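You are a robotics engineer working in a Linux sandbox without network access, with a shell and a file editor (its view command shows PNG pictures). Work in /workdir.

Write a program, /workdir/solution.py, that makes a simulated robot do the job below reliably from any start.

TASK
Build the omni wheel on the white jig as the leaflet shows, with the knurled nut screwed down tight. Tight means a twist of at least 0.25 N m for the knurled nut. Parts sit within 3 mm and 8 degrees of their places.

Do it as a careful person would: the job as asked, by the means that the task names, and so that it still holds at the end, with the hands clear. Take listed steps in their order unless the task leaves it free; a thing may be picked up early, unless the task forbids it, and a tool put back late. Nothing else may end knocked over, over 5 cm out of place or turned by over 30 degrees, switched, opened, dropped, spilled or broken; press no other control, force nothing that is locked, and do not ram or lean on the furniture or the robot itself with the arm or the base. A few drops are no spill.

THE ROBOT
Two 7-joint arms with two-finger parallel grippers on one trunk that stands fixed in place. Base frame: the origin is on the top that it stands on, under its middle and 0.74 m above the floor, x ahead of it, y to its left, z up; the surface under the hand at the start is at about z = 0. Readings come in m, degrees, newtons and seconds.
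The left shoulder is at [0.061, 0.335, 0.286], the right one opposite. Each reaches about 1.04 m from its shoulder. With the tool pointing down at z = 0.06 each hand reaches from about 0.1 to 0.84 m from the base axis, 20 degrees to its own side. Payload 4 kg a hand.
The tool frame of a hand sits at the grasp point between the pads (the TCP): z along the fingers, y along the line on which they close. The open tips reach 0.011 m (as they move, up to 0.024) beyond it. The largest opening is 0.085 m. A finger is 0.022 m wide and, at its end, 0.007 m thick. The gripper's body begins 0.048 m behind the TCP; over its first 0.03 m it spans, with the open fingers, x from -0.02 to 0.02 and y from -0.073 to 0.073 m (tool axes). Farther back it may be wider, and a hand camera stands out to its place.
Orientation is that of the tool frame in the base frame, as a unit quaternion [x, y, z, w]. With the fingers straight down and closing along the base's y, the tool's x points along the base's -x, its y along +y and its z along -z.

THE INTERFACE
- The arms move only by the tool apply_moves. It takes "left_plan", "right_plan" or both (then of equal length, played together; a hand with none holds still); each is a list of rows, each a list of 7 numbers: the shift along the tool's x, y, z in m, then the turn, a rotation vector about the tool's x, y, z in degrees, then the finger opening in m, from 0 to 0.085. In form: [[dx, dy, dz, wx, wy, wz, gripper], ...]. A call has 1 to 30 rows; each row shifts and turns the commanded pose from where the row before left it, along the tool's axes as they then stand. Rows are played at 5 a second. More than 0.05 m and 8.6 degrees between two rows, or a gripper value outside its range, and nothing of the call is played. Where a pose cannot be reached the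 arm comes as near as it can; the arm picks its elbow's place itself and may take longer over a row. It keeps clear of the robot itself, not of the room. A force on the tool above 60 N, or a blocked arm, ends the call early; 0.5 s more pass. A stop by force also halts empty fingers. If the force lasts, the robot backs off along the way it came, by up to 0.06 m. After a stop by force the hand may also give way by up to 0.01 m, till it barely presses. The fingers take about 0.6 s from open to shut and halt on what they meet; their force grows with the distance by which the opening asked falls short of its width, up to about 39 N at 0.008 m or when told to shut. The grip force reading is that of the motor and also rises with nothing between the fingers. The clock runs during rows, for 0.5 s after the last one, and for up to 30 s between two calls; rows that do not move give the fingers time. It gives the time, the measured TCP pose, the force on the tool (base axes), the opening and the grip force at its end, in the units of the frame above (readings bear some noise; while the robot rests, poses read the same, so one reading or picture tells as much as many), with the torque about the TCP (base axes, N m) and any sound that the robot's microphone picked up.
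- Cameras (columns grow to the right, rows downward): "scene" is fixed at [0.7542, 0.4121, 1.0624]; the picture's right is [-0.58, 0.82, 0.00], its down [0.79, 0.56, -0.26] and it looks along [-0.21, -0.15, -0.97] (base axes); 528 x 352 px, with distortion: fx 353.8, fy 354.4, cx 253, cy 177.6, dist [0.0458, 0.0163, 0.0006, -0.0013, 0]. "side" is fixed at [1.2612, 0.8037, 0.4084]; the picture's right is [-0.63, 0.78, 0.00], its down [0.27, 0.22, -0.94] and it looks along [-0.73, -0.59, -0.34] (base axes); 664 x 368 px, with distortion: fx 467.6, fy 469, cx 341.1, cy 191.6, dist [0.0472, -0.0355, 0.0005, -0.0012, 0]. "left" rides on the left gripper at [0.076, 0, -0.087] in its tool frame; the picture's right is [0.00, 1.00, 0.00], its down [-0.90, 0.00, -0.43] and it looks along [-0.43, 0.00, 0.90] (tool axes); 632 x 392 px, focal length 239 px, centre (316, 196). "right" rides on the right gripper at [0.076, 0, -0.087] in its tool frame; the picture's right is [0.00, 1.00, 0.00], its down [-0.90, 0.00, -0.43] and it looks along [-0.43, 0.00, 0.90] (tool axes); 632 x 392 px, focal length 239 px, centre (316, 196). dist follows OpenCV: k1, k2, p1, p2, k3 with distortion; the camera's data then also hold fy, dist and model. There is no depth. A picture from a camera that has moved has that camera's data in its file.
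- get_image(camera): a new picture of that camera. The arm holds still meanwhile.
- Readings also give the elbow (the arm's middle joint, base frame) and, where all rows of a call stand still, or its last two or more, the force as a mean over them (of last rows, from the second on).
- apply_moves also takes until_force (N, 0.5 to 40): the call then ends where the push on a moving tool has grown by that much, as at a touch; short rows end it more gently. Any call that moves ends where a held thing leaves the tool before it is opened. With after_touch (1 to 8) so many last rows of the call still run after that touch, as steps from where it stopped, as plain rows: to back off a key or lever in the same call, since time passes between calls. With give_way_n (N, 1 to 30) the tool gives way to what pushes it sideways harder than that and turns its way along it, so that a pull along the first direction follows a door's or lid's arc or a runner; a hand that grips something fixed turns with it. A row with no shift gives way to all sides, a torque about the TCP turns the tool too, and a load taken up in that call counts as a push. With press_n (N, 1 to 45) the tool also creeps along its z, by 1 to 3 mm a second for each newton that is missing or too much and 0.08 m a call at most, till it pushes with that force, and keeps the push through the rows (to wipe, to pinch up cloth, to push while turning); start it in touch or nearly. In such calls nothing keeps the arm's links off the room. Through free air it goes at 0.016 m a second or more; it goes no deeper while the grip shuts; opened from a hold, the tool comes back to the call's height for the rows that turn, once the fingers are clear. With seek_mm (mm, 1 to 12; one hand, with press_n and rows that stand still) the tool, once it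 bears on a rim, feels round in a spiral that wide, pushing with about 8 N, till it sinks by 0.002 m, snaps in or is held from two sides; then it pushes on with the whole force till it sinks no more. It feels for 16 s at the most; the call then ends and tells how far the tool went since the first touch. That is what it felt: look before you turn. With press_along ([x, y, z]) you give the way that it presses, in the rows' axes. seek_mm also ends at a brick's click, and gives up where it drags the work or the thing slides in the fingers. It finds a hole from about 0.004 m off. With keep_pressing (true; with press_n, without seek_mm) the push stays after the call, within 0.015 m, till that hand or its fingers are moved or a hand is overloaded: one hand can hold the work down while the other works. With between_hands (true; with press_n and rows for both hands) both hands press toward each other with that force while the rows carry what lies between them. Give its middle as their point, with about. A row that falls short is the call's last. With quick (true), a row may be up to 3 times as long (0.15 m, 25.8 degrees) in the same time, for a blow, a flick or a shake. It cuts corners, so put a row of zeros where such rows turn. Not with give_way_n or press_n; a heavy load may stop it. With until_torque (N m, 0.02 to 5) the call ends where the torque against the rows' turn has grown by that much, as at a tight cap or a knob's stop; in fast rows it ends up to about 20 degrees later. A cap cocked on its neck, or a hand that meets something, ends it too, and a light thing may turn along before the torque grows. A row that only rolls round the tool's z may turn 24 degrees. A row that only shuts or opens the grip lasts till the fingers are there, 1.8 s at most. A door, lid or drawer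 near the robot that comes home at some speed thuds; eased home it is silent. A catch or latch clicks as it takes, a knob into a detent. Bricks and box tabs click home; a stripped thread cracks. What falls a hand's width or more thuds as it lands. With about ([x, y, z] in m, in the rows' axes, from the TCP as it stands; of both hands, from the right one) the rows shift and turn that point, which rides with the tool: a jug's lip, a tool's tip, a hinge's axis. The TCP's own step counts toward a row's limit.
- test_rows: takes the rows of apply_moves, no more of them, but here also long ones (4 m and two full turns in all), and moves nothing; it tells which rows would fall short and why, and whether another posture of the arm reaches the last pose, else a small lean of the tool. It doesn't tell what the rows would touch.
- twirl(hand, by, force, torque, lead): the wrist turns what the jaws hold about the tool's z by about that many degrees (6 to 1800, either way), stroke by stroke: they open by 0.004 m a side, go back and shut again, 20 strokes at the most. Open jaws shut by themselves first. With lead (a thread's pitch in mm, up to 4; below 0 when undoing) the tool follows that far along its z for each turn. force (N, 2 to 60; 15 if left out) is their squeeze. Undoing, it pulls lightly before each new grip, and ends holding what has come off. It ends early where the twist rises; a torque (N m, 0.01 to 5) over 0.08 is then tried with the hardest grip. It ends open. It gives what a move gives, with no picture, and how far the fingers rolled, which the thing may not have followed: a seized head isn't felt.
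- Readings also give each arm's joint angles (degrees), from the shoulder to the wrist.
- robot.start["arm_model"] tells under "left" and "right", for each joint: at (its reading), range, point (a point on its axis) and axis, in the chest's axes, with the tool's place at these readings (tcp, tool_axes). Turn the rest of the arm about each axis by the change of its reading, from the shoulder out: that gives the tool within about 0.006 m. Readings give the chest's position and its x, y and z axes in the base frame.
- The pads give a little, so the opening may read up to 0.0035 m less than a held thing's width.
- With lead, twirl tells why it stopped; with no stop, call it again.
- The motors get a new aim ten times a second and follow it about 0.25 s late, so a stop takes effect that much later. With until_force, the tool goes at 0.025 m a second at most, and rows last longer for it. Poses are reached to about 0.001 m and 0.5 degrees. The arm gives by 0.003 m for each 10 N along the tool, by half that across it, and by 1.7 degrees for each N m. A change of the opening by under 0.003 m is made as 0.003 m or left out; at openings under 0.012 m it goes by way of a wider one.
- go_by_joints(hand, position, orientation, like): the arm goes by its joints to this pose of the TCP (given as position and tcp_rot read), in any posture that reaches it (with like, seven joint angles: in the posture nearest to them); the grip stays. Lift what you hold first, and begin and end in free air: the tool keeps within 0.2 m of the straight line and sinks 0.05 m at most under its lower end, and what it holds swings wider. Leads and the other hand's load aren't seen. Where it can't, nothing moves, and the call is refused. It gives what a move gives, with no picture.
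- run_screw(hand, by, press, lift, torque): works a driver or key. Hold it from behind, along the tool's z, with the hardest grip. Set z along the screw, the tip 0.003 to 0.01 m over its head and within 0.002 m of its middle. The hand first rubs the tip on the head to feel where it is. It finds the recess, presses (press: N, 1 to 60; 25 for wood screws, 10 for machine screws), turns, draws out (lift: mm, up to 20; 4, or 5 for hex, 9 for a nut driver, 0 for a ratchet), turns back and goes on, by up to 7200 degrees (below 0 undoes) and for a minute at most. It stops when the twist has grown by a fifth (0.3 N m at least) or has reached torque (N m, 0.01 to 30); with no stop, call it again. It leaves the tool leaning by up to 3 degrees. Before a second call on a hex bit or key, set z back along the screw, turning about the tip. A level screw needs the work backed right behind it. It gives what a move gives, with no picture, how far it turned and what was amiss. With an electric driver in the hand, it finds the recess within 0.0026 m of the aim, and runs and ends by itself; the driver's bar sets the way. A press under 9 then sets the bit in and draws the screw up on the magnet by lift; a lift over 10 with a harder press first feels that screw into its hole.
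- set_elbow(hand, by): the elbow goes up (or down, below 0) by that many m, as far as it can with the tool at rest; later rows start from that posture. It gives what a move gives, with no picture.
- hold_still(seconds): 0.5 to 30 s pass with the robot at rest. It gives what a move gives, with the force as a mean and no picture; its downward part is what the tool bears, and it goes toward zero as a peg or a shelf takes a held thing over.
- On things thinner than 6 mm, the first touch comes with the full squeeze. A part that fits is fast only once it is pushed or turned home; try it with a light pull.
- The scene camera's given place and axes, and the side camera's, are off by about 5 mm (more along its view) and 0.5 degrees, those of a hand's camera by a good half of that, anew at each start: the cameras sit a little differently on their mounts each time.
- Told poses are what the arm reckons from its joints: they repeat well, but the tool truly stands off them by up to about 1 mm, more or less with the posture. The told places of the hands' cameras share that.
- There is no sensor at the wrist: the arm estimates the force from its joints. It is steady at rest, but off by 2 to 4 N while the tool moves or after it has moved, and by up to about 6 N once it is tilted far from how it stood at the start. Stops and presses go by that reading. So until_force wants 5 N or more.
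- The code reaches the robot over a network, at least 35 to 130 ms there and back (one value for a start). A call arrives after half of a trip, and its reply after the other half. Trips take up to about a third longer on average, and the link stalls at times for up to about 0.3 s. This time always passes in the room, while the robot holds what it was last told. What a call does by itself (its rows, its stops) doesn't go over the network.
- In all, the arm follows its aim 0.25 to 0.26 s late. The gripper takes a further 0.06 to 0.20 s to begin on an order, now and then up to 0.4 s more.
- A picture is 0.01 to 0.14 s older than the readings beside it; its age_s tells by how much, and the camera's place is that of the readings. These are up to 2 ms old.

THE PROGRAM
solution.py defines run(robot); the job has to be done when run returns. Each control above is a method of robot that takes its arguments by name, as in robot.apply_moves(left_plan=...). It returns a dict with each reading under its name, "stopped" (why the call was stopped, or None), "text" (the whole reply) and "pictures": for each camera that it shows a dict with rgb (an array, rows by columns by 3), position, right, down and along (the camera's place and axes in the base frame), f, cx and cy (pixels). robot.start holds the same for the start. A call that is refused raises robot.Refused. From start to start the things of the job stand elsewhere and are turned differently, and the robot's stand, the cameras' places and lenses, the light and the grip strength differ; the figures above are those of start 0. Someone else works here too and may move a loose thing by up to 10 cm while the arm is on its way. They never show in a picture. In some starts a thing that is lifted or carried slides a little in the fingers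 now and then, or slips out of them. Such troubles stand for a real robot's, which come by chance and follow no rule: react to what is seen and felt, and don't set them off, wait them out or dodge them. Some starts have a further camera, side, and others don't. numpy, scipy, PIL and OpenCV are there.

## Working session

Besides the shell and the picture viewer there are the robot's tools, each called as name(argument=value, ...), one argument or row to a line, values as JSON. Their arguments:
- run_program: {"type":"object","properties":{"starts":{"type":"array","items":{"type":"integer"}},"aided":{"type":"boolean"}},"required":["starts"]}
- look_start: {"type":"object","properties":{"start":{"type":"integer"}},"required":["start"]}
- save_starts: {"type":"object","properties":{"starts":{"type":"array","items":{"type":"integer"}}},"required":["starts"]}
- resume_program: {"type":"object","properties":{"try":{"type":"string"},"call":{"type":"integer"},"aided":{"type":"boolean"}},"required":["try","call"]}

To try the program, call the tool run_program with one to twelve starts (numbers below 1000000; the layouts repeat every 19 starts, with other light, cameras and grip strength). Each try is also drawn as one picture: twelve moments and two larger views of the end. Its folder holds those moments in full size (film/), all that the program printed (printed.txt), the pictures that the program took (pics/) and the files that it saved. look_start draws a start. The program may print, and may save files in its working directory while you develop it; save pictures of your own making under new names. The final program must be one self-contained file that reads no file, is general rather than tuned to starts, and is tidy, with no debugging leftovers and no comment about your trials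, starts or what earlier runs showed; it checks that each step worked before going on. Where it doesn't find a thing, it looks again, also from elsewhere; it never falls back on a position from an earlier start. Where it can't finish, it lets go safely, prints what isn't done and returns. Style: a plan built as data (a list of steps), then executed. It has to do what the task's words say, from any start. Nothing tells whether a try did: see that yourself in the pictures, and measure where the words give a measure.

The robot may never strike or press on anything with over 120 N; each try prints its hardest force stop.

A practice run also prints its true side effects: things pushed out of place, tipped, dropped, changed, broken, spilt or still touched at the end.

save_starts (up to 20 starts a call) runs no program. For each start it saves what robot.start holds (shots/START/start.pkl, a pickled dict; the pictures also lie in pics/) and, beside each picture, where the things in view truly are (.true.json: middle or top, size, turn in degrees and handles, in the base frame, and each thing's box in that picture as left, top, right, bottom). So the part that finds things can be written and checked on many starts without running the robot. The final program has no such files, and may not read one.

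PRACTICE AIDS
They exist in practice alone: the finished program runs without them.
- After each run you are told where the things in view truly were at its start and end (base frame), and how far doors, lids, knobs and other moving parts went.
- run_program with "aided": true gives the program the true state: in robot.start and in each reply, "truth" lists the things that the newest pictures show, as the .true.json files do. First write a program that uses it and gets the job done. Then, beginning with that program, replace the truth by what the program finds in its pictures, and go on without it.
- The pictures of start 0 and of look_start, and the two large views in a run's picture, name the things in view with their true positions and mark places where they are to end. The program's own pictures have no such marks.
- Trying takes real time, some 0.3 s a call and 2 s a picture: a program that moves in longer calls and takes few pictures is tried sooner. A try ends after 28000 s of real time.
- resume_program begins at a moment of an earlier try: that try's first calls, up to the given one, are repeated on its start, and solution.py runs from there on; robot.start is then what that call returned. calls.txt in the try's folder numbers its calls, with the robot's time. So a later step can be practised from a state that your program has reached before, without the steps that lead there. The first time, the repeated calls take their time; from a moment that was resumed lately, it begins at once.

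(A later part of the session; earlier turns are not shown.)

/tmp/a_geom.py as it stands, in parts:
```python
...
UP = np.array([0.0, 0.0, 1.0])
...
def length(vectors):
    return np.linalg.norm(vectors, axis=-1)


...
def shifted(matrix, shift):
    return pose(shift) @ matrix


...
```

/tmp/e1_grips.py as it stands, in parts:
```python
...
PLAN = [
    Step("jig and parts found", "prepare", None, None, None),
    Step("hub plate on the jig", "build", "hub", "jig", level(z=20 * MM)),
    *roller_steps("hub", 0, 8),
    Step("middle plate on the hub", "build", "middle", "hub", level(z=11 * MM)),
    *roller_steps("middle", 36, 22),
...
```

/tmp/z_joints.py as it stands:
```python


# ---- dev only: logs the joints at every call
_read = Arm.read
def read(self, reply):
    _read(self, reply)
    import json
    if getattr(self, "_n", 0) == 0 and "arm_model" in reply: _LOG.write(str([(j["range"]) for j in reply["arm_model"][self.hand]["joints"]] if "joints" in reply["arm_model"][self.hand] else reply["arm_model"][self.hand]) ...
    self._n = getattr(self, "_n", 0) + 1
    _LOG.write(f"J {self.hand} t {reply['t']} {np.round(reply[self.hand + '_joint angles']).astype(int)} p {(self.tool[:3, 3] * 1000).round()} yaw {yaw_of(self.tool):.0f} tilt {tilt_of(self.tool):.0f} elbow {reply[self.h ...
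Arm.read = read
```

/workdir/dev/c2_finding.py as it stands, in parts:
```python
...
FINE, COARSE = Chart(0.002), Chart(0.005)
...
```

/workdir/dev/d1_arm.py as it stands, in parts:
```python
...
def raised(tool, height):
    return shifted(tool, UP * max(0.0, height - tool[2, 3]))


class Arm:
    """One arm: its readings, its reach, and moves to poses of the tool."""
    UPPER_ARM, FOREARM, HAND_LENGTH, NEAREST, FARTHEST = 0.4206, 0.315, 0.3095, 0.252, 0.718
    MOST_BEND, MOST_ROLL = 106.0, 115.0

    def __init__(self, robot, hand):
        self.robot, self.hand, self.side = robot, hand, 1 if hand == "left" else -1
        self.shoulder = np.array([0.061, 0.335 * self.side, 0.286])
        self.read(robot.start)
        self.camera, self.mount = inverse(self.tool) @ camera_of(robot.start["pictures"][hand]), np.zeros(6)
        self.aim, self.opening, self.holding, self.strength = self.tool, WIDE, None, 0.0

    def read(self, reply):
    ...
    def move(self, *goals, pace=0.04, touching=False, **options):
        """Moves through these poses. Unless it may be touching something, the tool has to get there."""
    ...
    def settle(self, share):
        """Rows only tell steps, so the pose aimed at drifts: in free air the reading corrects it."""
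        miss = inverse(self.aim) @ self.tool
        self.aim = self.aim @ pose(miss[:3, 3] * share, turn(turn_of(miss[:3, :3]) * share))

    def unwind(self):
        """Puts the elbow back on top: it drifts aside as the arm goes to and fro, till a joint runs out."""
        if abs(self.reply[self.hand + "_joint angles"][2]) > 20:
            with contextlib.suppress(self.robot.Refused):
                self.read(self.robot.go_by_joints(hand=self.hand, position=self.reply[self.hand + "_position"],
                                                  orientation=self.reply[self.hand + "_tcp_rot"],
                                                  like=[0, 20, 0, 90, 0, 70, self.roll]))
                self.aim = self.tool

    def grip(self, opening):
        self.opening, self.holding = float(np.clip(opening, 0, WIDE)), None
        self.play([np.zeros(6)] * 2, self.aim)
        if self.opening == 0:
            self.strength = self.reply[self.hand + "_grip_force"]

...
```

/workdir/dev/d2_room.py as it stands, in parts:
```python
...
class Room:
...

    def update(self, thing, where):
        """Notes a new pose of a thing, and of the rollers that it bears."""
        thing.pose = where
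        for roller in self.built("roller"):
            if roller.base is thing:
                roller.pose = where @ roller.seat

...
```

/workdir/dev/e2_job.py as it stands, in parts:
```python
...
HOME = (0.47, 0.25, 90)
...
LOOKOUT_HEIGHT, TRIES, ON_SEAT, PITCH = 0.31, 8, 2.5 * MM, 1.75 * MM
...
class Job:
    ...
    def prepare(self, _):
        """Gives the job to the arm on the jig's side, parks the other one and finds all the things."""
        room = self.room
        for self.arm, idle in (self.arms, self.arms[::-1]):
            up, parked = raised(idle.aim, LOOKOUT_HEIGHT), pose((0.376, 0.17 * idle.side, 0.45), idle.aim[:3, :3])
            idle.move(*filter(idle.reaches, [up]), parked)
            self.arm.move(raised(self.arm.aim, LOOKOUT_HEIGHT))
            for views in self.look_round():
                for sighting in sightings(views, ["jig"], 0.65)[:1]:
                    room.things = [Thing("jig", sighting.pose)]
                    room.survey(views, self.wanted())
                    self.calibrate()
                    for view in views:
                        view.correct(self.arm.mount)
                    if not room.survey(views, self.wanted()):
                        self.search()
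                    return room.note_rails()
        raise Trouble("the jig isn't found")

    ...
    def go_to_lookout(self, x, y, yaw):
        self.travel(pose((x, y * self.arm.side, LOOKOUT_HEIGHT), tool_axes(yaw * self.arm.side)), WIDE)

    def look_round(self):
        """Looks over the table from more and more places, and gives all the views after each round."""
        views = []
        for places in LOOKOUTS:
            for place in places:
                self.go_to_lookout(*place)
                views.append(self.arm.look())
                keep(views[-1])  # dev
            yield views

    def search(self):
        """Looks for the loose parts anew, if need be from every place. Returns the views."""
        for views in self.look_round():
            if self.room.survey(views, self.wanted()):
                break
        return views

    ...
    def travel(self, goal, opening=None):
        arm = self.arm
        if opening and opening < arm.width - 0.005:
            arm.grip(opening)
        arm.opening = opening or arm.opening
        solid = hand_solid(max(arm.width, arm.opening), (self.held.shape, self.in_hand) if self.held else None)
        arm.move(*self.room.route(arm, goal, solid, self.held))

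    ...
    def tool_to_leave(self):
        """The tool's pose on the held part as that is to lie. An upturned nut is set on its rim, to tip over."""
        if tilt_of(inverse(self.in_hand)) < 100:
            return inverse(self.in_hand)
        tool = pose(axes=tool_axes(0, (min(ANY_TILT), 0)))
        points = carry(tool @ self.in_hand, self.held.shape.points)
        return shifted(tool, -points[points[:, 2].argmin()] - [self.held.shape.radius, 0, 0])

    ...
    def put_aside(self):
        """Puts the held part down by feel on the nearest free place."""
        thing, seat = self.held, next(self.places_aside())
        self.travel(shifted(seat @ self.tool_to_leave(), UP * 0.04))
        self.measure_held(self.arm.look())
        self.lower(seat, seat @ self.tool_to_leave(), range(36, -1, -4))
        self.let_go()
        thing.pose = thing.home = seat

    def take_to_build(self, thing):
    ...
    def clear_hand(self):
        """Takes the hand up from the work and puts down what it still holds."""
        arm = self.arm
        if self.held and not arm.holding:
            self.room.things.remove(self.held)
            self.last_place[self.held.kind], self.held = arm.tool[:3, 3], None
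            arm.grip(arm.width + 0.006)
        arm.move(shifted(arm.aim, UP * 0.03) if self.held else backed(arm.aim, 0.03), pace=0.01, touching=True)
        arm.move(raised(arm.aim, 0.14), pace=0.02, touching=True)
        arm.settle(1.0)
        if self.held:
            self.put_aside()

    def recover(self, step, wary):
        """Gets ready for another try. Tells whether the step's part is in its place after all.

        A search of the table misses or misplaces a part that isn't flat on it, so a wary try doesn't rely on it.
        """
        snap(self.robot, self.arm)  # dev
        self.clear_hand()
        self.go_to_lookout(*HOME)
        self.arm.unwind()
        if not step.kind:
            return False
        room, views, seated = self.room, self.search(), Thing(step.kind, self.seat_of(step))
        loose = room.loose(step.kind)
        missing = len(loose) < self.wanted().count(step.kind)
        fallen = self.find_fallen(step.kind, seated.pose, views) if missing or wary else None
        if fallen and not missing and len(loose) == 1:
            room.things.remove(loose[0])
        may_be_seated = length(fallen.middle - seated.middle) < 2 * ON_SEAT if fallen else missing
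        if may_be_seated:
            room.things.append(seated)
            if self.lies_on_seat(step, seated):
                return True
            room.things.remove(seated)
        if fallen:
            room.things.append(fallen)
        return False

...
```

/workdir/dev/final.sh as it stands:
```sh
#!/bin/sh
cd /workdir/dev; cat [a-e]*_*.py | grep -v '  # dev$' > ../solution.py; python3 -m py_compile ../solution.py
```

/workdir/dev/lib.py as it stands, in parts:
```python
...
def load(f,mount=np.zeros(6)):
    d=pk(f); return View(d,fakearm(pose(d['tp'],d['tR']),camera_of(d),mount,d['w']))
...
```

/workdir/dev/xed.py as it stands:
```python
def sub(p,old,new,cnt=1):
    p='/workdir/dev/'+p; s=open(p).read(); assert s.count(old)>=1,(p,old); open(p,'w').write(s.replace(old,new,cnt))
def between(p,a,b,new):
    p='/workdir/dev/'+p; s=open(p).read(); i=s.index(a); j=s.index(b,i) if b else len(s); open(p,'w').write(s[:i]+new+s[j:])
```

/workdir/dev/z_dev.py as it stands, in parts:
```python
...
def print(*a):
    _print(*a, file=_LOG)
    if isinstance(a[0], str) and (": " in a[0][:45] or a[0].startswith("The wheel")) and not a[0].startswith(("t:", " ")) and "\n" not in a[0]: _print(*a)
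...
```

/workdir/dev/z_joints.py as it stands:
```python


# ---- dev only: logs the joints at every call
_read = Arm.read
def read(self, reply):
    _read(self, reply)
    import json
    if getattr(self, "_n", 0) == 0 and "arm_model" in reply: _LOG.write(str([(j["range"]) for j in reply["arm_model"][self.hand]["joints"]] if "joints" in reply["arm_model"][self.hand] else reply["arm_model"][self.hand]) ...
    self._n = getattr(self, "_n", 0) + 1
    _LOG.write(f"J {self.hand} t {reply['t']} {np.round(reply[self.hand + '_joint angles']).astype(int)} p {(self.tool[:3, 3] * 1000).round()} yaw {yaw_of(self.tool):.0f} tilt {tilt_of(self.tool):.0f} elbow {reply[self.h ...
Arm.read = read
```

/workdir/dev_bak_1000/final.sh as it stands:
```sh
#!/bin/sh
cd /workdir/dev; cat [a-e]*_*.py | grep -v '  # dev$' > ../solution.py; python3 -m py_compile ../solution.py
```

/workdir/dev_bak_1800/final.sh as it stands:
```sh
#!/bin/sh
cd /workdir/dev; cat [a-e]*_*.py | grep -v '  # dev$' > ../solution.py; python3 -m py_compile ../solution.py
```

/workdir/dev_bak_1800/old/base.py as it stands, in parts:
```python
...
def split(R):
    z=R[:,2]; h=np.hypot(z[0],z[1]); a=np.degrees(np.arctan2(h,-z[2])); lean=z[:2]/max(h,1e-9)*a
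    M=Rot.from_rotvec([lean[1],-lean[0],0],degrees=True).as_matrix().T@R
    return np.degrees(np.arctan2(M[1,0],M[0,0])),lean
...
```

resume_program(
  try="runs/058_start2022",
  call=20,
  aided=true,
)

```text
start 2022: the program crashed; ended at 33 s after 0 calls; force stops 0; side effects: none; picture: runs/060_start2022/film.png
truly, at the start (base frame, m): hub plate middle [0.666, 0.259, 0.031], turned 35.0 degrees; middle plate middle [0.538, 0.073, 0.013], turned 142.0 degrees; cover plate middle [0.913, 0.211, 0.004], turned -101.0 degrees; thrust washer middle [0.818, 0.07, 0.004], turned 13.0 degrees; wheel roller middle [0.364, 0.259, 0.018], turned 180.0 degrees; wheel roller middle [0.312, 0.259, 0.018], turned 180.0 degrees; wheel roller middle [0.26, 0.259, 0.018], turned 180.0 degrees; wheel roller middle [0.208, 0.259, 0.018], turned -180.0 degrees; wheel roller middle [0.156, 0.259, 0.018], turned -180.0 degrees; wheel roller middle [0.364, 0.175, 0.018], turned 180.0 degrees; wheel roller middle [0.312, 0.175, 0.018], turned 180.0 degrees; wheel roller middle [0.26, 0.175, 0.018], turned 180.0 degrees; wheel roller middle [0.208, 0.175, 0.018], turned -180.0 degrees; wheel roller middle [0.156, 0.175, 0.018], turned -180.0 degrees; knurled nut middle [0.721, 0.081, 0.007], turned -114.0 degrees; leaflet middle [0.58, -0.179, 0.133], turned -168.0 degrees
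truly, at the end (base frame, m): hub plate middle [0.666, 0.259, 0.031], turned 35.0 degrees; middle plate middle [0.538, 0.073, 0.013], turned 142.0 degrees; cover plate middle [0.913, 0.211, 0.004], turned -101.0 degrees; thrust washer middle [0.818, 0.07, 0.004], turned 13.0 degrees; wheel roller middle [0.364, 0.259, 0.018], turned 180.0 degrees; wheel roller middle [0.312, 0.259, 0.018], turned 180.0 degrees; wheel roller middle [0.26, 0.259, 0.018], turned 180.0 degrees; wheel roller middle [0.208, 0.259, 0.018], turned -180.0 degrees; wheel roller middle [0.156, 0.259, 0.018], turned -180.0 degrees; wheel roller middle [0.364, 0.175, 0.018], turned 180.0 degrees; wheel roller middle [0.312, 0.175, 0.018], turned 180.0 degrees; wheel roller middle [0.26, 0.175, 0.018], turned 180.0 degrees; wheel roller middle [0.208, 0.175, 0.018], turned -180.0 degrees; wheel roller middle [0.156, 0.175, 0.018], turned -180.0 degrees; knurled nut middle [0.721, 0.081, 0.007], turned -114.0 degrees; leaflet middle [0.58, -0.179, 0.133], turned -168.0 degrees
Traceback (most recent call last):
  File "solution.py", line 1575, in run
    job = Job(robot)
  File "solution.py", line 1099, in __init__
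    self.arms, pictures = [Arm(robot, "left"), Arm(robot, "right")], robot.start["pictures"]
                                               ~~~^^^^^^^^^^^^^^^^
  File "solution.py", line 636, in __init__
    self.camera, self.mount = inverse(self.tool) @ camera_of(robot.start["pictures"][hand]), np.zeros(6)
                                                             ~~~~~~~~~~~~~~~~~~~~~~~^^^^^^
KeyError: 'right'
```

```bash
cd /workdir; python3 - <<'E'
import glob,pickle,numpy as np,re
for f in sorted(glob.glob('shots/*/start.pkl'),key=lambda f:int(f.split('/')[1])):
    d=pickle.load(open(f,'rb')); n=int(f.split('/')[1])
    print(n,n%19,np.round(d['left_joint angles']).astype(int),np.round(d['left_position'],2),np.round(d['right_joint angles']).astype(int),np.round(d['right_position'],2))
for f in sorted(glob.glob('runs/0[345]*/log.txt')):
    J=np.array([[int(x) for x in m.split()] for m in re.findall(r't [\d.]+ \[([-\d ]+)\]',open(f).read()) if len(m.split())==7])
    if len(J) and (abs(J[:,0]).max()>70 or abs(J[:,2]).max()>70 or abs(J[:,4]).max()>110): print(f[5:22],abs(J).max(0),J[0])
E
```

```text
0 0 [  13   14   30   92   -7   76 -162] [0.45 0.4  0.31] [ 43  20  -3  84   1  76 134] [ 0.38 -0.01  0.3 ]
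1 1 [  14   12   33   91   -7   78 -161] [0.45 0.41 0.32] [ 50  22   4  75  -1  84 134] [0.38 0.02 0.33]
2 2 [   4   36   48   76  -26   79 -136] [0.54 0.53 0.25] [ 47  23   0  82   0  75 133] [0.38 0.01 0.28]
3 3 [ 52  20   9  74  -3  87 137] [ 0.38 -0.    0.35] [  27   18   60   95  -16   77 -144] [ 0.43 -0.45  0.3 ]
4 4 [   1   18   31   87   -9   77 -150] [0.46 0.48 0.3 ] [ 48  22   1  76   0  83 133] [0.38 0.01 0.33]
5 5 [  18   14   51   97  -11   74 -145] [0.41 0.47 0.3 ] [ 48  24   0  81   0  74 131] [0.38 0.03 0.27]
6 6 [  -8   30   34   78  -17   77 -138] [0.5  0.57 0.27] [ 52  26   4  77  -2  77 131] [0.37 0.04 0.29]
7 7 [ 46  25  -3  83   1  72 130] [ 0.37 -0.03  0.26] [  29   24   60   96  -22   72 -145] [ 0.46 -0.42  0.26]
8 8 [  17   27   53   77  -21   86 -146] [0.51 0.45 0.33] [ 44  20  -2  80   0  81 134] [ 0.38 -0.01  0.32]
9 9 [ -15   27   27   80  -12   76 -138] [0.47 0.58 0.27] [ 42  19  -3  88   1  73 135] [ 0.38 -0.03  0.28]
10 10 [  13   15   42   98  -10   71 -149] [0.43 0.46 0.28] [ 24  29 -19  82  10  71 137] [ 0.46 -0.05  0.24]
11 11 [  10   13   36   89   -8   81 -154] [0.44 0.45 0.33] [ 49  26   0  83   0  71 131] [0.38 0.03 0.25]
12 12 [  63   16   90  103  -16   77 -150] [0.39 0.38 0.31] [ 33  30  -8  78   4  72 139] [ 0.46 -0.02  0.25]
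13 13 [   8   11   40  100   -7   72 -146] [0.4  0.49 0.29] [ 50  23   2  70  -1  87 132] [0.38 0.03 0.35]
14 14 [   8   11   41  100   -7   72 -146] [0.39 0.49 0.29] [ 50  24   1  67   0  89 131] [0.37 0.04 0.36]
15 15 [  64   21   99  105  -22   80 -140] [0.38 0.39 0.31] [ 51  22   5  78  -2  80 134] [0.38 0.02 0.31]
16 16 [ -27   22   18   75   -6   84 -136] [0.42 0.62 0.33] [ 52  27   2  74  -1  80 130] [0.37 0.06 0.3 ]
17 17 [  12   27   44   87  -19   74 -146] [0.5  0.46 0.26] [ 48  25   0  84   0  70 132] [0.37 0.03 0.25]
18 18 [  14   30   47   82  -22   78 -146] [0.53 0.45 0.27] [ 42  19  -3  84   1  77 135] [ 0.38 -0.02  0.31]
030_start402/log. [ 75  73  34 144  52  78  97] [27 45 -7 95  8 40 59]
031_start402/log. [ 78  37  36 144  62  37 166] [ 78  32  -3 144   0  19  -6]
032_start402/log. [ 94  62  46 144  32  84 100] [ 75  32  -7 144   6  19 -12]
032_start407/log. [100  94  52 104  56 118 148] [ 16  72 -14  34  11  74  67]
038_start611/log. [ 73  73  32 143  49  77  97] [ 24  46 -11  94  12  41  56]
038_start615/log. [ 77  73  40 143  59  78  91] [ 24  39 -12 112  15  30  75]
051_start12/log.t [147  76  99 117  75  82  68] [147 -76  99  86  75  82  44]
051_start6/log.tx [ 76  82  39 143  48  92 106] [  6  50 -39  99  42  46  58]
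052_start12/log.t [147  76  99 140  76  82 117] [147 -76  99  86  76  82  45]
052_start7/log.tx [ 27  77  53 141 121  79 118] [ 24  38 -12 111  14  32  76]
057_start408/log. [ 89  98  66 143  60 101 110] [  5  56 -39  83  40  55  53]
057_start7/log.tx [ 87  75  57 143  82  83 102] [ 24  39 -12 112  14  30  76]
059_start2022/log [173  74 129 126  72 102 154] [  69   16  101  100  -15   84 -146]
```

```bash
cd /workdir/dev; cat > /tmp/e.py <<'E'
from xed import *
between('d1_arm.py','    def unwind(self):','    def grip(self','''    def unwind(self, beyond):
        """Puts an elbow that is this far aside back on top, high in free air: aside, other joints run out."""
        if abs(self.reply[self.hand + "_joint angles"][2]) <= beyond:
            return
        self.move(raised(self.aim, self.FREE_AIR), touching=True)
        if self.tool[2, 3] > self.FREE_AIR - 0.02:
            with contextlib.suppress(self.robot.Refused):
                self.read(self.robot.go_by_joints(hand=self.hand, position=self.reply[self.hand + "_position"],
                                                  orientation=self.reply[self.hand + "_tcp_rot"],
                                                  like=[0, 20, 0, 90, 0, 70, self.roll]))
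        self.aim = self.tool

''')
sub('d1_arm.py','    MOST_BEND, MOST_ROLL = 106.0, 115.0\n','    MOST_BEND, MOST_ROLL, FREE_AIR = 106.0, 115.0, 0.35\n')
sub('e2_job.py','''            self.arm.move(raised(self.arm.aim, LOOKOUT_HEIGHT))
''','''            self.arm.move(raised(self.arm.aim, LOOKOUT_HEIGHT))
            self.go_home()
''')
sub('e2_job.py','''    def look_round(self):''','''    def go_home(self):
        self.go_to_lookout(*HOME)
        self.arm.unwind(beyond=20)

    def look_round(self):''')
sub('e2_job.py','''        self.go_to_lookout(*HOME)
        self.arm.unwind()
''','''        self.go_home()
''')
sub('e2_job.py','''        arm.settle(1.0)
''','''        arm.settle(1.0)
        arm.unwind(beyond=75)
''')
sub('e2_job.py','''        self.travel(shifted(seat @ self.tool_to_leave(), UP * 0.04))
        self.measure_held''','''        try:
            self.travel(shifted(seat @ self.tool_to_leave(), UP * 0.04))
        except Trouble:
            self.room.shun(seat[:3, 3])
            raise
        self.measure_held''')
sub('d2_room.py','''    def update(self, thing, where):''','''    def shun(self, spot):
        """Till the next survey, nothing is put down near this spot."""
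        self.space[length((COARSE.points - spot)[..., :2]) < 0.06] = 0

    def update(self, thing, where):''')
E
PYTHONPATH=. python3 /tmp/e.py; cat > z_stop1.py <<'E'


PLAN[4:] = []
_wanted = Job.wanted
Job.wanted = lambda self: _wanted(self) + ["middle", "cover", "washer", "nut"] + ["roller"] * 8
E
sh build.sh z_dev.py z_joints.py z_stop1.py; sed -n '/def prepare/,/def wanted/p' e2_job.py
```

```text
    def prepare(self, _):
        """Gives the job to the arm on the jig's side, parks the other one and finds all the things."""
        room = self.room
        for self.arm, idle in (self.arms, self.arms[::-1]):
            up, parked = raised(idle.aim, LOOKOUT_HEIGHT), pose((0.376, 0.17 * idle.side, 0.45), idle.aim[:3, :3])
            idle.move(*filter(idle.reaches, [up]), parked)
            self.arm.move(raised(self.arm.aim, LOOKOUT_HEIGHT))
            self.go_home()
            for views in self.look_round():
                for sighting in sightings(views, ["jig"], 0.65)[:1]:
                    room.things = [Thing("jig", sighting.pose)]
                    room.survey(views, self.wanted())
                    self.calibrate()
                    for view in views:
                        view.correct(self.arm.mount)
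                    if not room.survey(views, self.wanted()):
                        self.search()
                    return room.note_rails()
        raise Trouble("the jig isn't found")

    def wanted(self):
```

run_program(
  starts=[2022,15,3,16],
  aided=true,
)

```text
start 2022: the program ran to its end; ended at 154 s after 108 calls; force stops 0; side effects: none; picture: runs/061_start2022/film.png
truly, at the start (base frame, m): hub plate middle [0.666, 0.259, 0.031], turned 35.0 degrees; middle plate middle [0.538, 0.073, 0.013], turned 142.0 degrees; cover plate middle [0.913, 0.211, 0.004], turned -101.0 degrees; thrust washer middle [0.818, 0.07, 0.004], turned 13.0 degrees; wheel roller middle [0.364, 0.259, 0.018], turned 180.0 degrees; wheel roller middle [0.312, 0.259, 0.018], turned 180.0 degrees; wheel roller middle [0.26, 0.259, 0.018], turned 180.0 degrees; wheel roller middle [0.208, 0.259, 0.018], turned -180.0 degrees; wheel roller middle [0.156, 0.259, 0.018], turned -180.0 degrees; wheel roller middle [0.364, 0.175, 0.018], turned 180.0 degrees; wheel roller middle [0.312, 0.175, 0.018], turned 180.0 degrees; wheel roller middle [0.26, 0.175, 0.018], turned 180.0 degrees; wheel roller middle [0.208, 0.175, 0.018], turned -180.0 degrees; wheel roller middle [0.156, 0.175, 0.018], turned -180.0 degrees; knurled nut middle [0.721, 0.081, 0.007], turned -114.0 degrees; leaflet middle [0.58, -0.179, 0.133], turned -168.0 degrees
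truly, at the end (base frame, m): hub plate middle [0.504, 0.201, 0.051], turned 36.0 degrees; middle plate middle [0.535, 0.04, 0.013], turned 139.0 degrees; cover plate middle [0.913, 0.211, 0.004], turned -101.0 degrees; thrust washer middle [0.818, 0.07, 0.004], turned 13.0 degrees; wheel roller middle [0.49, 0.25, 0.028], turned -72.0 degrees; wheel roller middle [0.312, 0.259, 0.018], turned 180.0 degrees; wheel roller middle [0.26, 0.259, 0.018], turned 180.0 degrees; wheel roller middle [0.208, 0.259, 0.018], turned -180.0 degrees; wheel roller middle [0.156, 0.259, 0.018], turned -180.0 degrees; wheel roller middle [0.546, 0.231, 0.028], turned -144.0 degrees; wheel roller middle [0.312, 0.175, 0.018], turned 180.0 degrees; wheel roller middle [0.26, 0.175, 0.018], turned 180.0 degrees; wheel roller middle [0.208, 0.175, 0.018], turned -180.0 degrees; wheel roller middle [0.156, 0.175, 0.018], turned -180.0 degrees; knurled nut middle [0.721, 0.081, 0.007], turned -114.0 degrees; leaflet middle [0.58, -0.179, 0.133], turned -168.0 degrees
The wheel is built and its nut is tight.

start 15: the program ran to its end; ended at 127 s after 84 calls; force stops 0; side effects: none; picture: runs/061_start15/film.png
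truly, at the start (base frame, m): hub plate middle [0.508, 0.32, 0.031], turned -163.0 degrees; middle plate middle [0.762, 0.135, 0.013], turned 177.0 degrees; cover plate middle [0.753, 0.304, 0.004], turned 44.0 degrees; thrust washer middle [0.85, 0.02, 0.004], turned -128.0 degrees; wheel roller middle [0.365, 0.259, 0.018], turned 180.0 degrees; wheel roller middle [0.312, 0.259, 0.018], turned 180.0 degrees; wheel roller middle [0.261, 0.259, 0.018], turned 180.0 degrees; wheel roller middle [0.208, 0.259, 0.018], turned 180.0 degrees; wheel roller middle [0.156, 0.259, 0.018], turned 180.0 degrees; wheel roller middle [0.365, 0.175, 0.018], turned 180.0 degrees; wheel roller middle [0.312, 0.175, 0.018], turned 180.0 degrees; wheel roller middle [0.261, 0.175, 0.018], turned 180.0 degrees; wheel roller middle [0.208, 0.175, 0.018], turned 180.0 degrees; wheel roller middle [0.156, 0.175, 0.018], turned 180.0 degrees; knurled nut middle [0.443, 0.076, 0.007], turned -56.0 degrees; leaflet middle [0.551, -0.147, 0.133], turned -176.0 degrees
truly, at the end (base frame, m): hub plate middle [0.507, 0.202, 0.051], turned 179.0 degrees; middle plate middle [0.762, 0.135, 0.013], turned 177.0 degrees; cover plate middle [0.753, 0.304, 0.004], turned 44.0 degrees; thrust washer middle [0.85, 0.02, 0.004], turned -128.0 degrees; wheel roller middle [0.49, 0.251, 0.028], turned -72.0 degrees; wheel roller middle [0.312, 0.259, 0.018], turned 180.0 degrees; wheel roller middle [0.261, 0.259, 0.018], turned 180.0 degrees; wheel roller middle [0.208, 0.259, 0.018], turned 180.0 degrees; wheel roller middle [0.156, 0.259, 0.018], turned 180.0 degrees; wheel roller middle [0.546, 0.231, 0.028], turned -145.0 degrees; wheel roller middle [0.312, 0.175, 0.018], turned 180.0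 degrees; wheel roller middle [0.261, 0.175, 0.018], turned 180.0 degrees; wheel roller middle [0.208, 0.175, 0.018], turned 180.0 degrees; wheel roller middle [0.156, 0.175, 0.018], turned 180.0 degrees; knurled nut middle [0.443, 0.076, 0.007], turned -56.0 degrees; leaflet middle [0.551, -0.147, 0.133], turned -176.0 degrees
The wheel is built and its nut is tight.

start 3: the program ran to its end; ended at 144 s after 107 calls; force stops 0; side effects: none; picture: runs/061_start3/film.png
truly, at the start (base frame, m): hub plate middle [0.237, -0.143, 0.031], turned 112.0 degrees; middle plate middle [0.488, -0.077, 0.013], turned -155.0 degrees; cover plate middle [0.252, -0.309, 0.004], turned -82.0 degrees; thrust washer middle [0.461, -0.293, 0.004], turned 56.0 degrees; wheel roller middle [0.636, -0.259, 0.018], turned 0.0 degrees; wheel roller middle [0.688, -0.259, 0.018], turned 0.0 degrees; wheel roller middle [0.74, -0.259, 0.018], turned 0.0 degrees; wheel roller middle [0.792, -0.259, 0.018], turned 0.0 degrees; wheel roller middle [0.844, -0.259, 0.018], turned 0.0 degrees; wheel roller middle [0.636, -0.175, 0.018], turned 0.0 degrees; wheel roller middle [0.688, -0.175, 0.018], turned 0.0 degrees; wheel roller middle [0.74, -0.175, 0.018], turned 0.0 degrees; wheel roller middle [0.792, -0.175, 0.018], turned 0.0 degrees; wheel roller middle [0.844, -0.175, 0.018], turned 0.0 degrees; knurled nut middle [0.077, -0.169, 0.007], turned -2.0 degrees; leaflet middle [0.514, 0.158, 0.133], turned -1.0 degrees
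truly, at the end (base frame, m): hub plate middle [0.497, -0.203, 0.051], turned 144.0 degrees; middle plate middle [0.49, -0.035, 0.013], turned -151.0 degrees; cover plate middle [0.252, -0.309, 0.004], turned -82.0 degrees; thrust washer middle [0.461, -0.293, 0.004], turned 56.0 degrees; wheel roller middle [0.512, -0.154, 0.028], turned -108.0 degrees; wheel roller middle [0.688, -0.259, 0.018], turned 0.0 degrees; wheel roller middle [0.74, -0.259, 0.018], turned 0.0 degrees; wheel roller middle [0.792, -0.259, 0.018], turned 0.0 degrees; wheel roller middle [0.844, -0.259, 0.018], turned 0.0 degrees; wheel roller middle [0.546, -0.202, 0.028], turned 0.0 degrees; wheel roller middle [0.688, -0.175, 0.018], turned 0.0 degrees; wheel roller middle [0.74, -0.175, 0.018], turned 0.0 degrees; wheel roller middle [0.792, -0.175, 0.018], turned 0.0 degrees; wheel roller middle [0.844, -0.175, 0.018], turned 0.0 degrees; knurled nut middle [0.077, -0.169, 0.007], turned -2.0 degrees; leaflet middle [0.514, 0.158, 0.133], turned -1.0 degrees
The wheel is built and its nut is tight.

start 16: the program ran to its end; ended at 149 s after 106 calls; force stops 0; side effects: none; picture: runs/061_start16/film.png
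truly, at the start (base frame, m): hub plate middle [0.539, 0.308, 0.031], turned -127.0 degrees; middle plate middle [0.548, 0.103, 0.013], turned 9.0 degrees; cover plate middle [0.863, 0.312, 0.004], turned 5.0 degrees; thrust washer middle [0.702, 0.255, 0.004], turned -6.0 degrees; wheel roller middle [0.365, 0.259, 0.018], turned 180.0 degrees; wheel roller middle [0.312, 0.259, 0.018], turned 180.0 degrees; wheel roller middle [0.261, 0.259, 0.018], turned 180.0 degrees; wheel roller middle [0.208, 0.259, 0.018], turned 180.0 degrees; wheel roller middle [0.156, 0.259, 0.018], turned 180.0 degrees; wheel roller middle [0.365, 0.175, 0.018], turned 180.0 degrees; wheel roller middle [0.312, 0.175, 0.018], turned 180.0 degrees; wheel roller middle [0.261, 0.175, 0.018], turned 180.0 degrees; wheel roller middle [0.208, 0.175, 0.018], turned 180.0 degrees; wheel roller middle [0.156, 0.175, 0.018], turned 180.0 degrees; knurled nut middle [0.854, 0.11, 0.007], turned -127.0 degrees; leaflet middle [0.499, -0.145, 0.133], turned -169.0 degrees
truly, at the end (base frame, m): hub plate middle [0.506, 0.204, 0.051], turned -108.0 degrees; middle plate middle [0.61, 0.07, 0.013], turned 8.0 degrees; cover plate middle [0.863, 0.312, 0.004], turned 5.0 degrees; thrust washer middle [0.702, 0.255, 0.004], turned -6.0 degrees; wheel roller middle [0.49, 0.251, 0.028], turned -73.0 degrees; wheel roller middle [0.312, 0.259, 0.018], turned 180.0 degrees; wheel roller middle [0.261, 0.259, 0.018], turned 180.0 degrees; wheel roller middle [0.208, 0.259, 0.018], turned 180.0 degrees; wheel roller middle [0.156, 0.259, 0.018], turned 180.0 degrees; wheel roller middle [0.546, 0.231, 0.028], turned -144.0 degrees; wheel roller middle [0.312, 0.175, 0.018], turned 180.0 degrees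; wheel roller middle [0.261, 0.175, 0.018], turned 180.0 degrees; wheel roller middle [0.208, 0.175, 0.018], turned 180.0 degrees; wheel roller middle [0.156, 0.175, 0.018], turned 180.0 degrees; knurled nut middle [0.854, 0.11, 0.007], turned -127.0 degrees; leaflet middle [0.499, -0.145, 0.133], turned -169.0 degrees
The wheel is built and its nut is tight.
```

```bash
cd /workdir; for s in 2022 15 3 16; do echo == $s; grep "^J" runs/061_start$s/log.txt | sed -n 1,9p | cut -c1-130; python3 - <<E
import re,numpy as np
L=[l for l in open('runs/061_start$s/log.txt') if l.startswith('J')]
J=np.array([[int(x) for x in re.search(r'\[([-\d ]+)\]',l)[1].split()] for l in L[8:]]); print('min',J.min(0),'max',J.max(0))
E
done
```

```text
== 2022
J left t 0.0 [  69   16  101  100  -15   84 -146] p [378. 391. 343.] yaw 180 tilt 0 elbow [0.1141, 0.2229, 0.69] None
J right t 0.0 [ 46  22   0  86   0  71 134] p [376.  -0. 265.] yaw 180 tilt 0 elbow [0.1739, -0.2189, 0.6749] None
J right t 3.1 [ 30   6   4  74   0 100 154] p [ 376. -170.  450.] yaw 180 tilt 0 elbow [0.1012, -0.3131, 0.704] None
J left t 4.2 [  69   16  101  100  -15   84 -146] p [378. 391. 343.] yaw 180 tilt 0 elbow [0.114, 0.223, 0.6901] None
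J left t 7.6 [ 52  21  59  89 -18  80 -82] p [470. 250. 310.] yaw 90 tilt 0 elbow [0.162, 0.213, 0.677] None
J left t 8.6 [ 52  19  59  83 -17  86 -83] p [470. 250. 350.] yaw 90 tilt 0 elbow [0.1561, 0.221, 0.681] None
J left t 11.9 [  12   14    2   82   -1   84 -100] p [470. 251. 351.] yaw 90 tilt 0 elbow [0.161, 0.3129, 0.6939] None
J left t 14.0 [  22   -7   -8  112   -1   75 -120] p [270. 199. 310.] yaw 90 tilt 0 elbow [0.012, 0.355, 0.7029] None
J left t 16.1 [  12   16    2   88   -1   77 -100] p [470. 250. 309.] yaw 90 tilt 0 elbow [0.172, 0.311, 0.691] None
min [ -32   16  -48   38   -7   22 -100] max [ 16  62   4 130  50  97  63]
== 15
J left t 0.0 [  64   21   99  105  -22   80 -140] p [384. 386. 307.] yaw -180 tilt 0 elbow [0.142, 0.1929, 0.6759] None
J right t 0.0 [ 51  22   5  78  -2  80 134] p [376.  19. 309.] yaw 180 tilt 0 elbow [0.1659, -0.209, 0.6749] None
J right t 2.8 [ 34   6   9  74  -1 100 154] p [ 375. -170.  451.] yaw 180 tilt 0 elbow [0.0989, -0.31, 0.7042] None
J left t 3.9 [  64   21   99  104  -21   80 -140] p [383. 386. 310.] yaw -180 tilt 0 elbow [0.1411, 0.1929, 0.6762] None
J left t 7.3 [ 53  22  61  89 -19  80 -81] p [470. 250. 310.] yaw 90 tilt 0 elbow [0.164, 0.2061, 0.674] None
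J left t 8.3 [ 53  20  61  83 -18  87 -82] p [470. 250. 349.] yaw 90 tilt 0 elbow [0.158, 0.2137, 0.678] None
J left t 11.8 [  13   14    2   82    0   84 -101] p [469. 250. 349.] yaw 90 tilt 0 elbow [0.164, 0.3119, 0.6931] None
J left t 13.8 [  22   -8   -8  113   -1   74 -120] p [270. 200. 310.] yaw 90 tilt 0 elbow [0.0099, 0.3569, 0.7029] None
J left t 16.0 [  12   15    2   88    0   77 -100] p [471. 251. 310.] yaw 90 tilt 0 elbow [0.1709, 0.3109, 0.6908] None
min [ -32   15  -53   39   -8   22 -100] max [ 16  58   4 131  48  96  74]
== 3
J left t 0.0 [ 52  20   9  74  -3  87 137] p [376.  -0. 353.] yaw 180 tilt 0 elbow [0.1529, 0.22, 0.6811] None
J right t 0.0 [  27   18   60   95  -16   77 -144] p [ 433. -454.  303.] yaw 180 tilt 0 elbow [0.1821, -0.278, 0.6849] None
J left t 2.6 [ 37   6  12  74  -1 100 155] p [376. 170. 450.] yaw 180 tilt 0 elbow [0.098, 0.308, 0.7042] None
J right t 3.6 [  27   17   61   94  -15   78 -144] p [ 433. -454.  310.] yaw 180 tilt 0 elbow [0.1789, -0.2791, 0.6859] None
J right t 6.9 [ 37  17  35  89 -10  78 -91] p [ 470. -250.  310.] yaw -90 tilt 0 elbow [0.1631, -0.2609, 0.6881] None
J right t 7.9 [ 37  16  35  83  -9  84 -92] p [ 470. -250.  350.] yaw -90 tilt 0 elbow [0.1569, -0.2661, 0.69] None
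J right t 10.2 [  14   14    4   82   -1   84 -100] p [ 470. -251.  350.] yaw -90 tilt 0 elbow [0.163, -0.3112, 0.6931] None
J right t 12.1 [  24   -8   -7  113   -1   74 -120] p [ 270. -200.  310.] yaw -90 tilt 0 elbow [0.0098, -0.358, 0.7031] None
J right t 14.2 [  13   16    3   88   -1   77 -100] p [ 471. -250.  310.] yaw -90 tilt 0 elbow [0.1721, -0.3101, 0.691] None
min [ -17   16  -55   38   -4   20 -100] max [ 25  64   5 140  50  97  73]
== 16
J left t 0.0 [ -27   22   18   75   -6   84 -136] p [424. 622. 334.] yaw -180 tilt 0 elbow [0.1958, 0.4069, 0.6761] None
J right t 0.0 [ 52  27   2  74  -1  80 130] p [372.  58. 295.] yaw 180 tilt 0 elbow [0.18, -0.184, 0.6619] None
J right t 3.1 [ 31   6   6  74  -1 100 154] p [ 377. -170.  451.] yaw 180 tilt 0 elbow [0.101, -0.311, 0.7039] None
J left t 4.0 [ -27   22   18   75   -6   84 -136] p [424. 622. 334.] yaw -180 tilt 0 elbow [0.1958, 0.4069, 0.6761] None
J left t 7.4 [   4   16   -8   88    2   77 -103] p [470. 250. 310.] yaw 90 tilt 0 elbow [0.1738, 0.326, 0.6909] None
J left t 9.6 [  12   -8  -16  113   -2   74 -118] p [269. 200. 309.] yaw 90 tilt 0 elbow [0.0029, 0.3482, 0.7018] None
J left t 11.7 [   3   16  -10   88    3   77 -104] p [470. 250. 310.] yaw 90 tilt 0 elbow [0.175, 0.3288, 0.6911] None
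J left t 13.6 [   8   46   -6   38    5   97 -102] p [660. 219. 310.] yaw 90 tilt 0 elbow [0.3569, 0.2921, 0.581] None
J left t 22.6 [  8  36 -11  99   9  46 -97] p [510. 203. 100.] yaw 74 tilt 0 elbow [0.3041, 0.299, 0.6271] None
min [-43  23 -59  63   1  23 -98] max [ 11  66 -11 130  58  76  66]
```

```bash
cd /workdir/dev; sh final.sh; cd ..; awk 'length>120' solution.py; grep -c "# dev" solution.py; cp solution.py final_062.py; rm -rf dev_bak_1800; cp -r dev dev_bak_1840
```

```text
0
```

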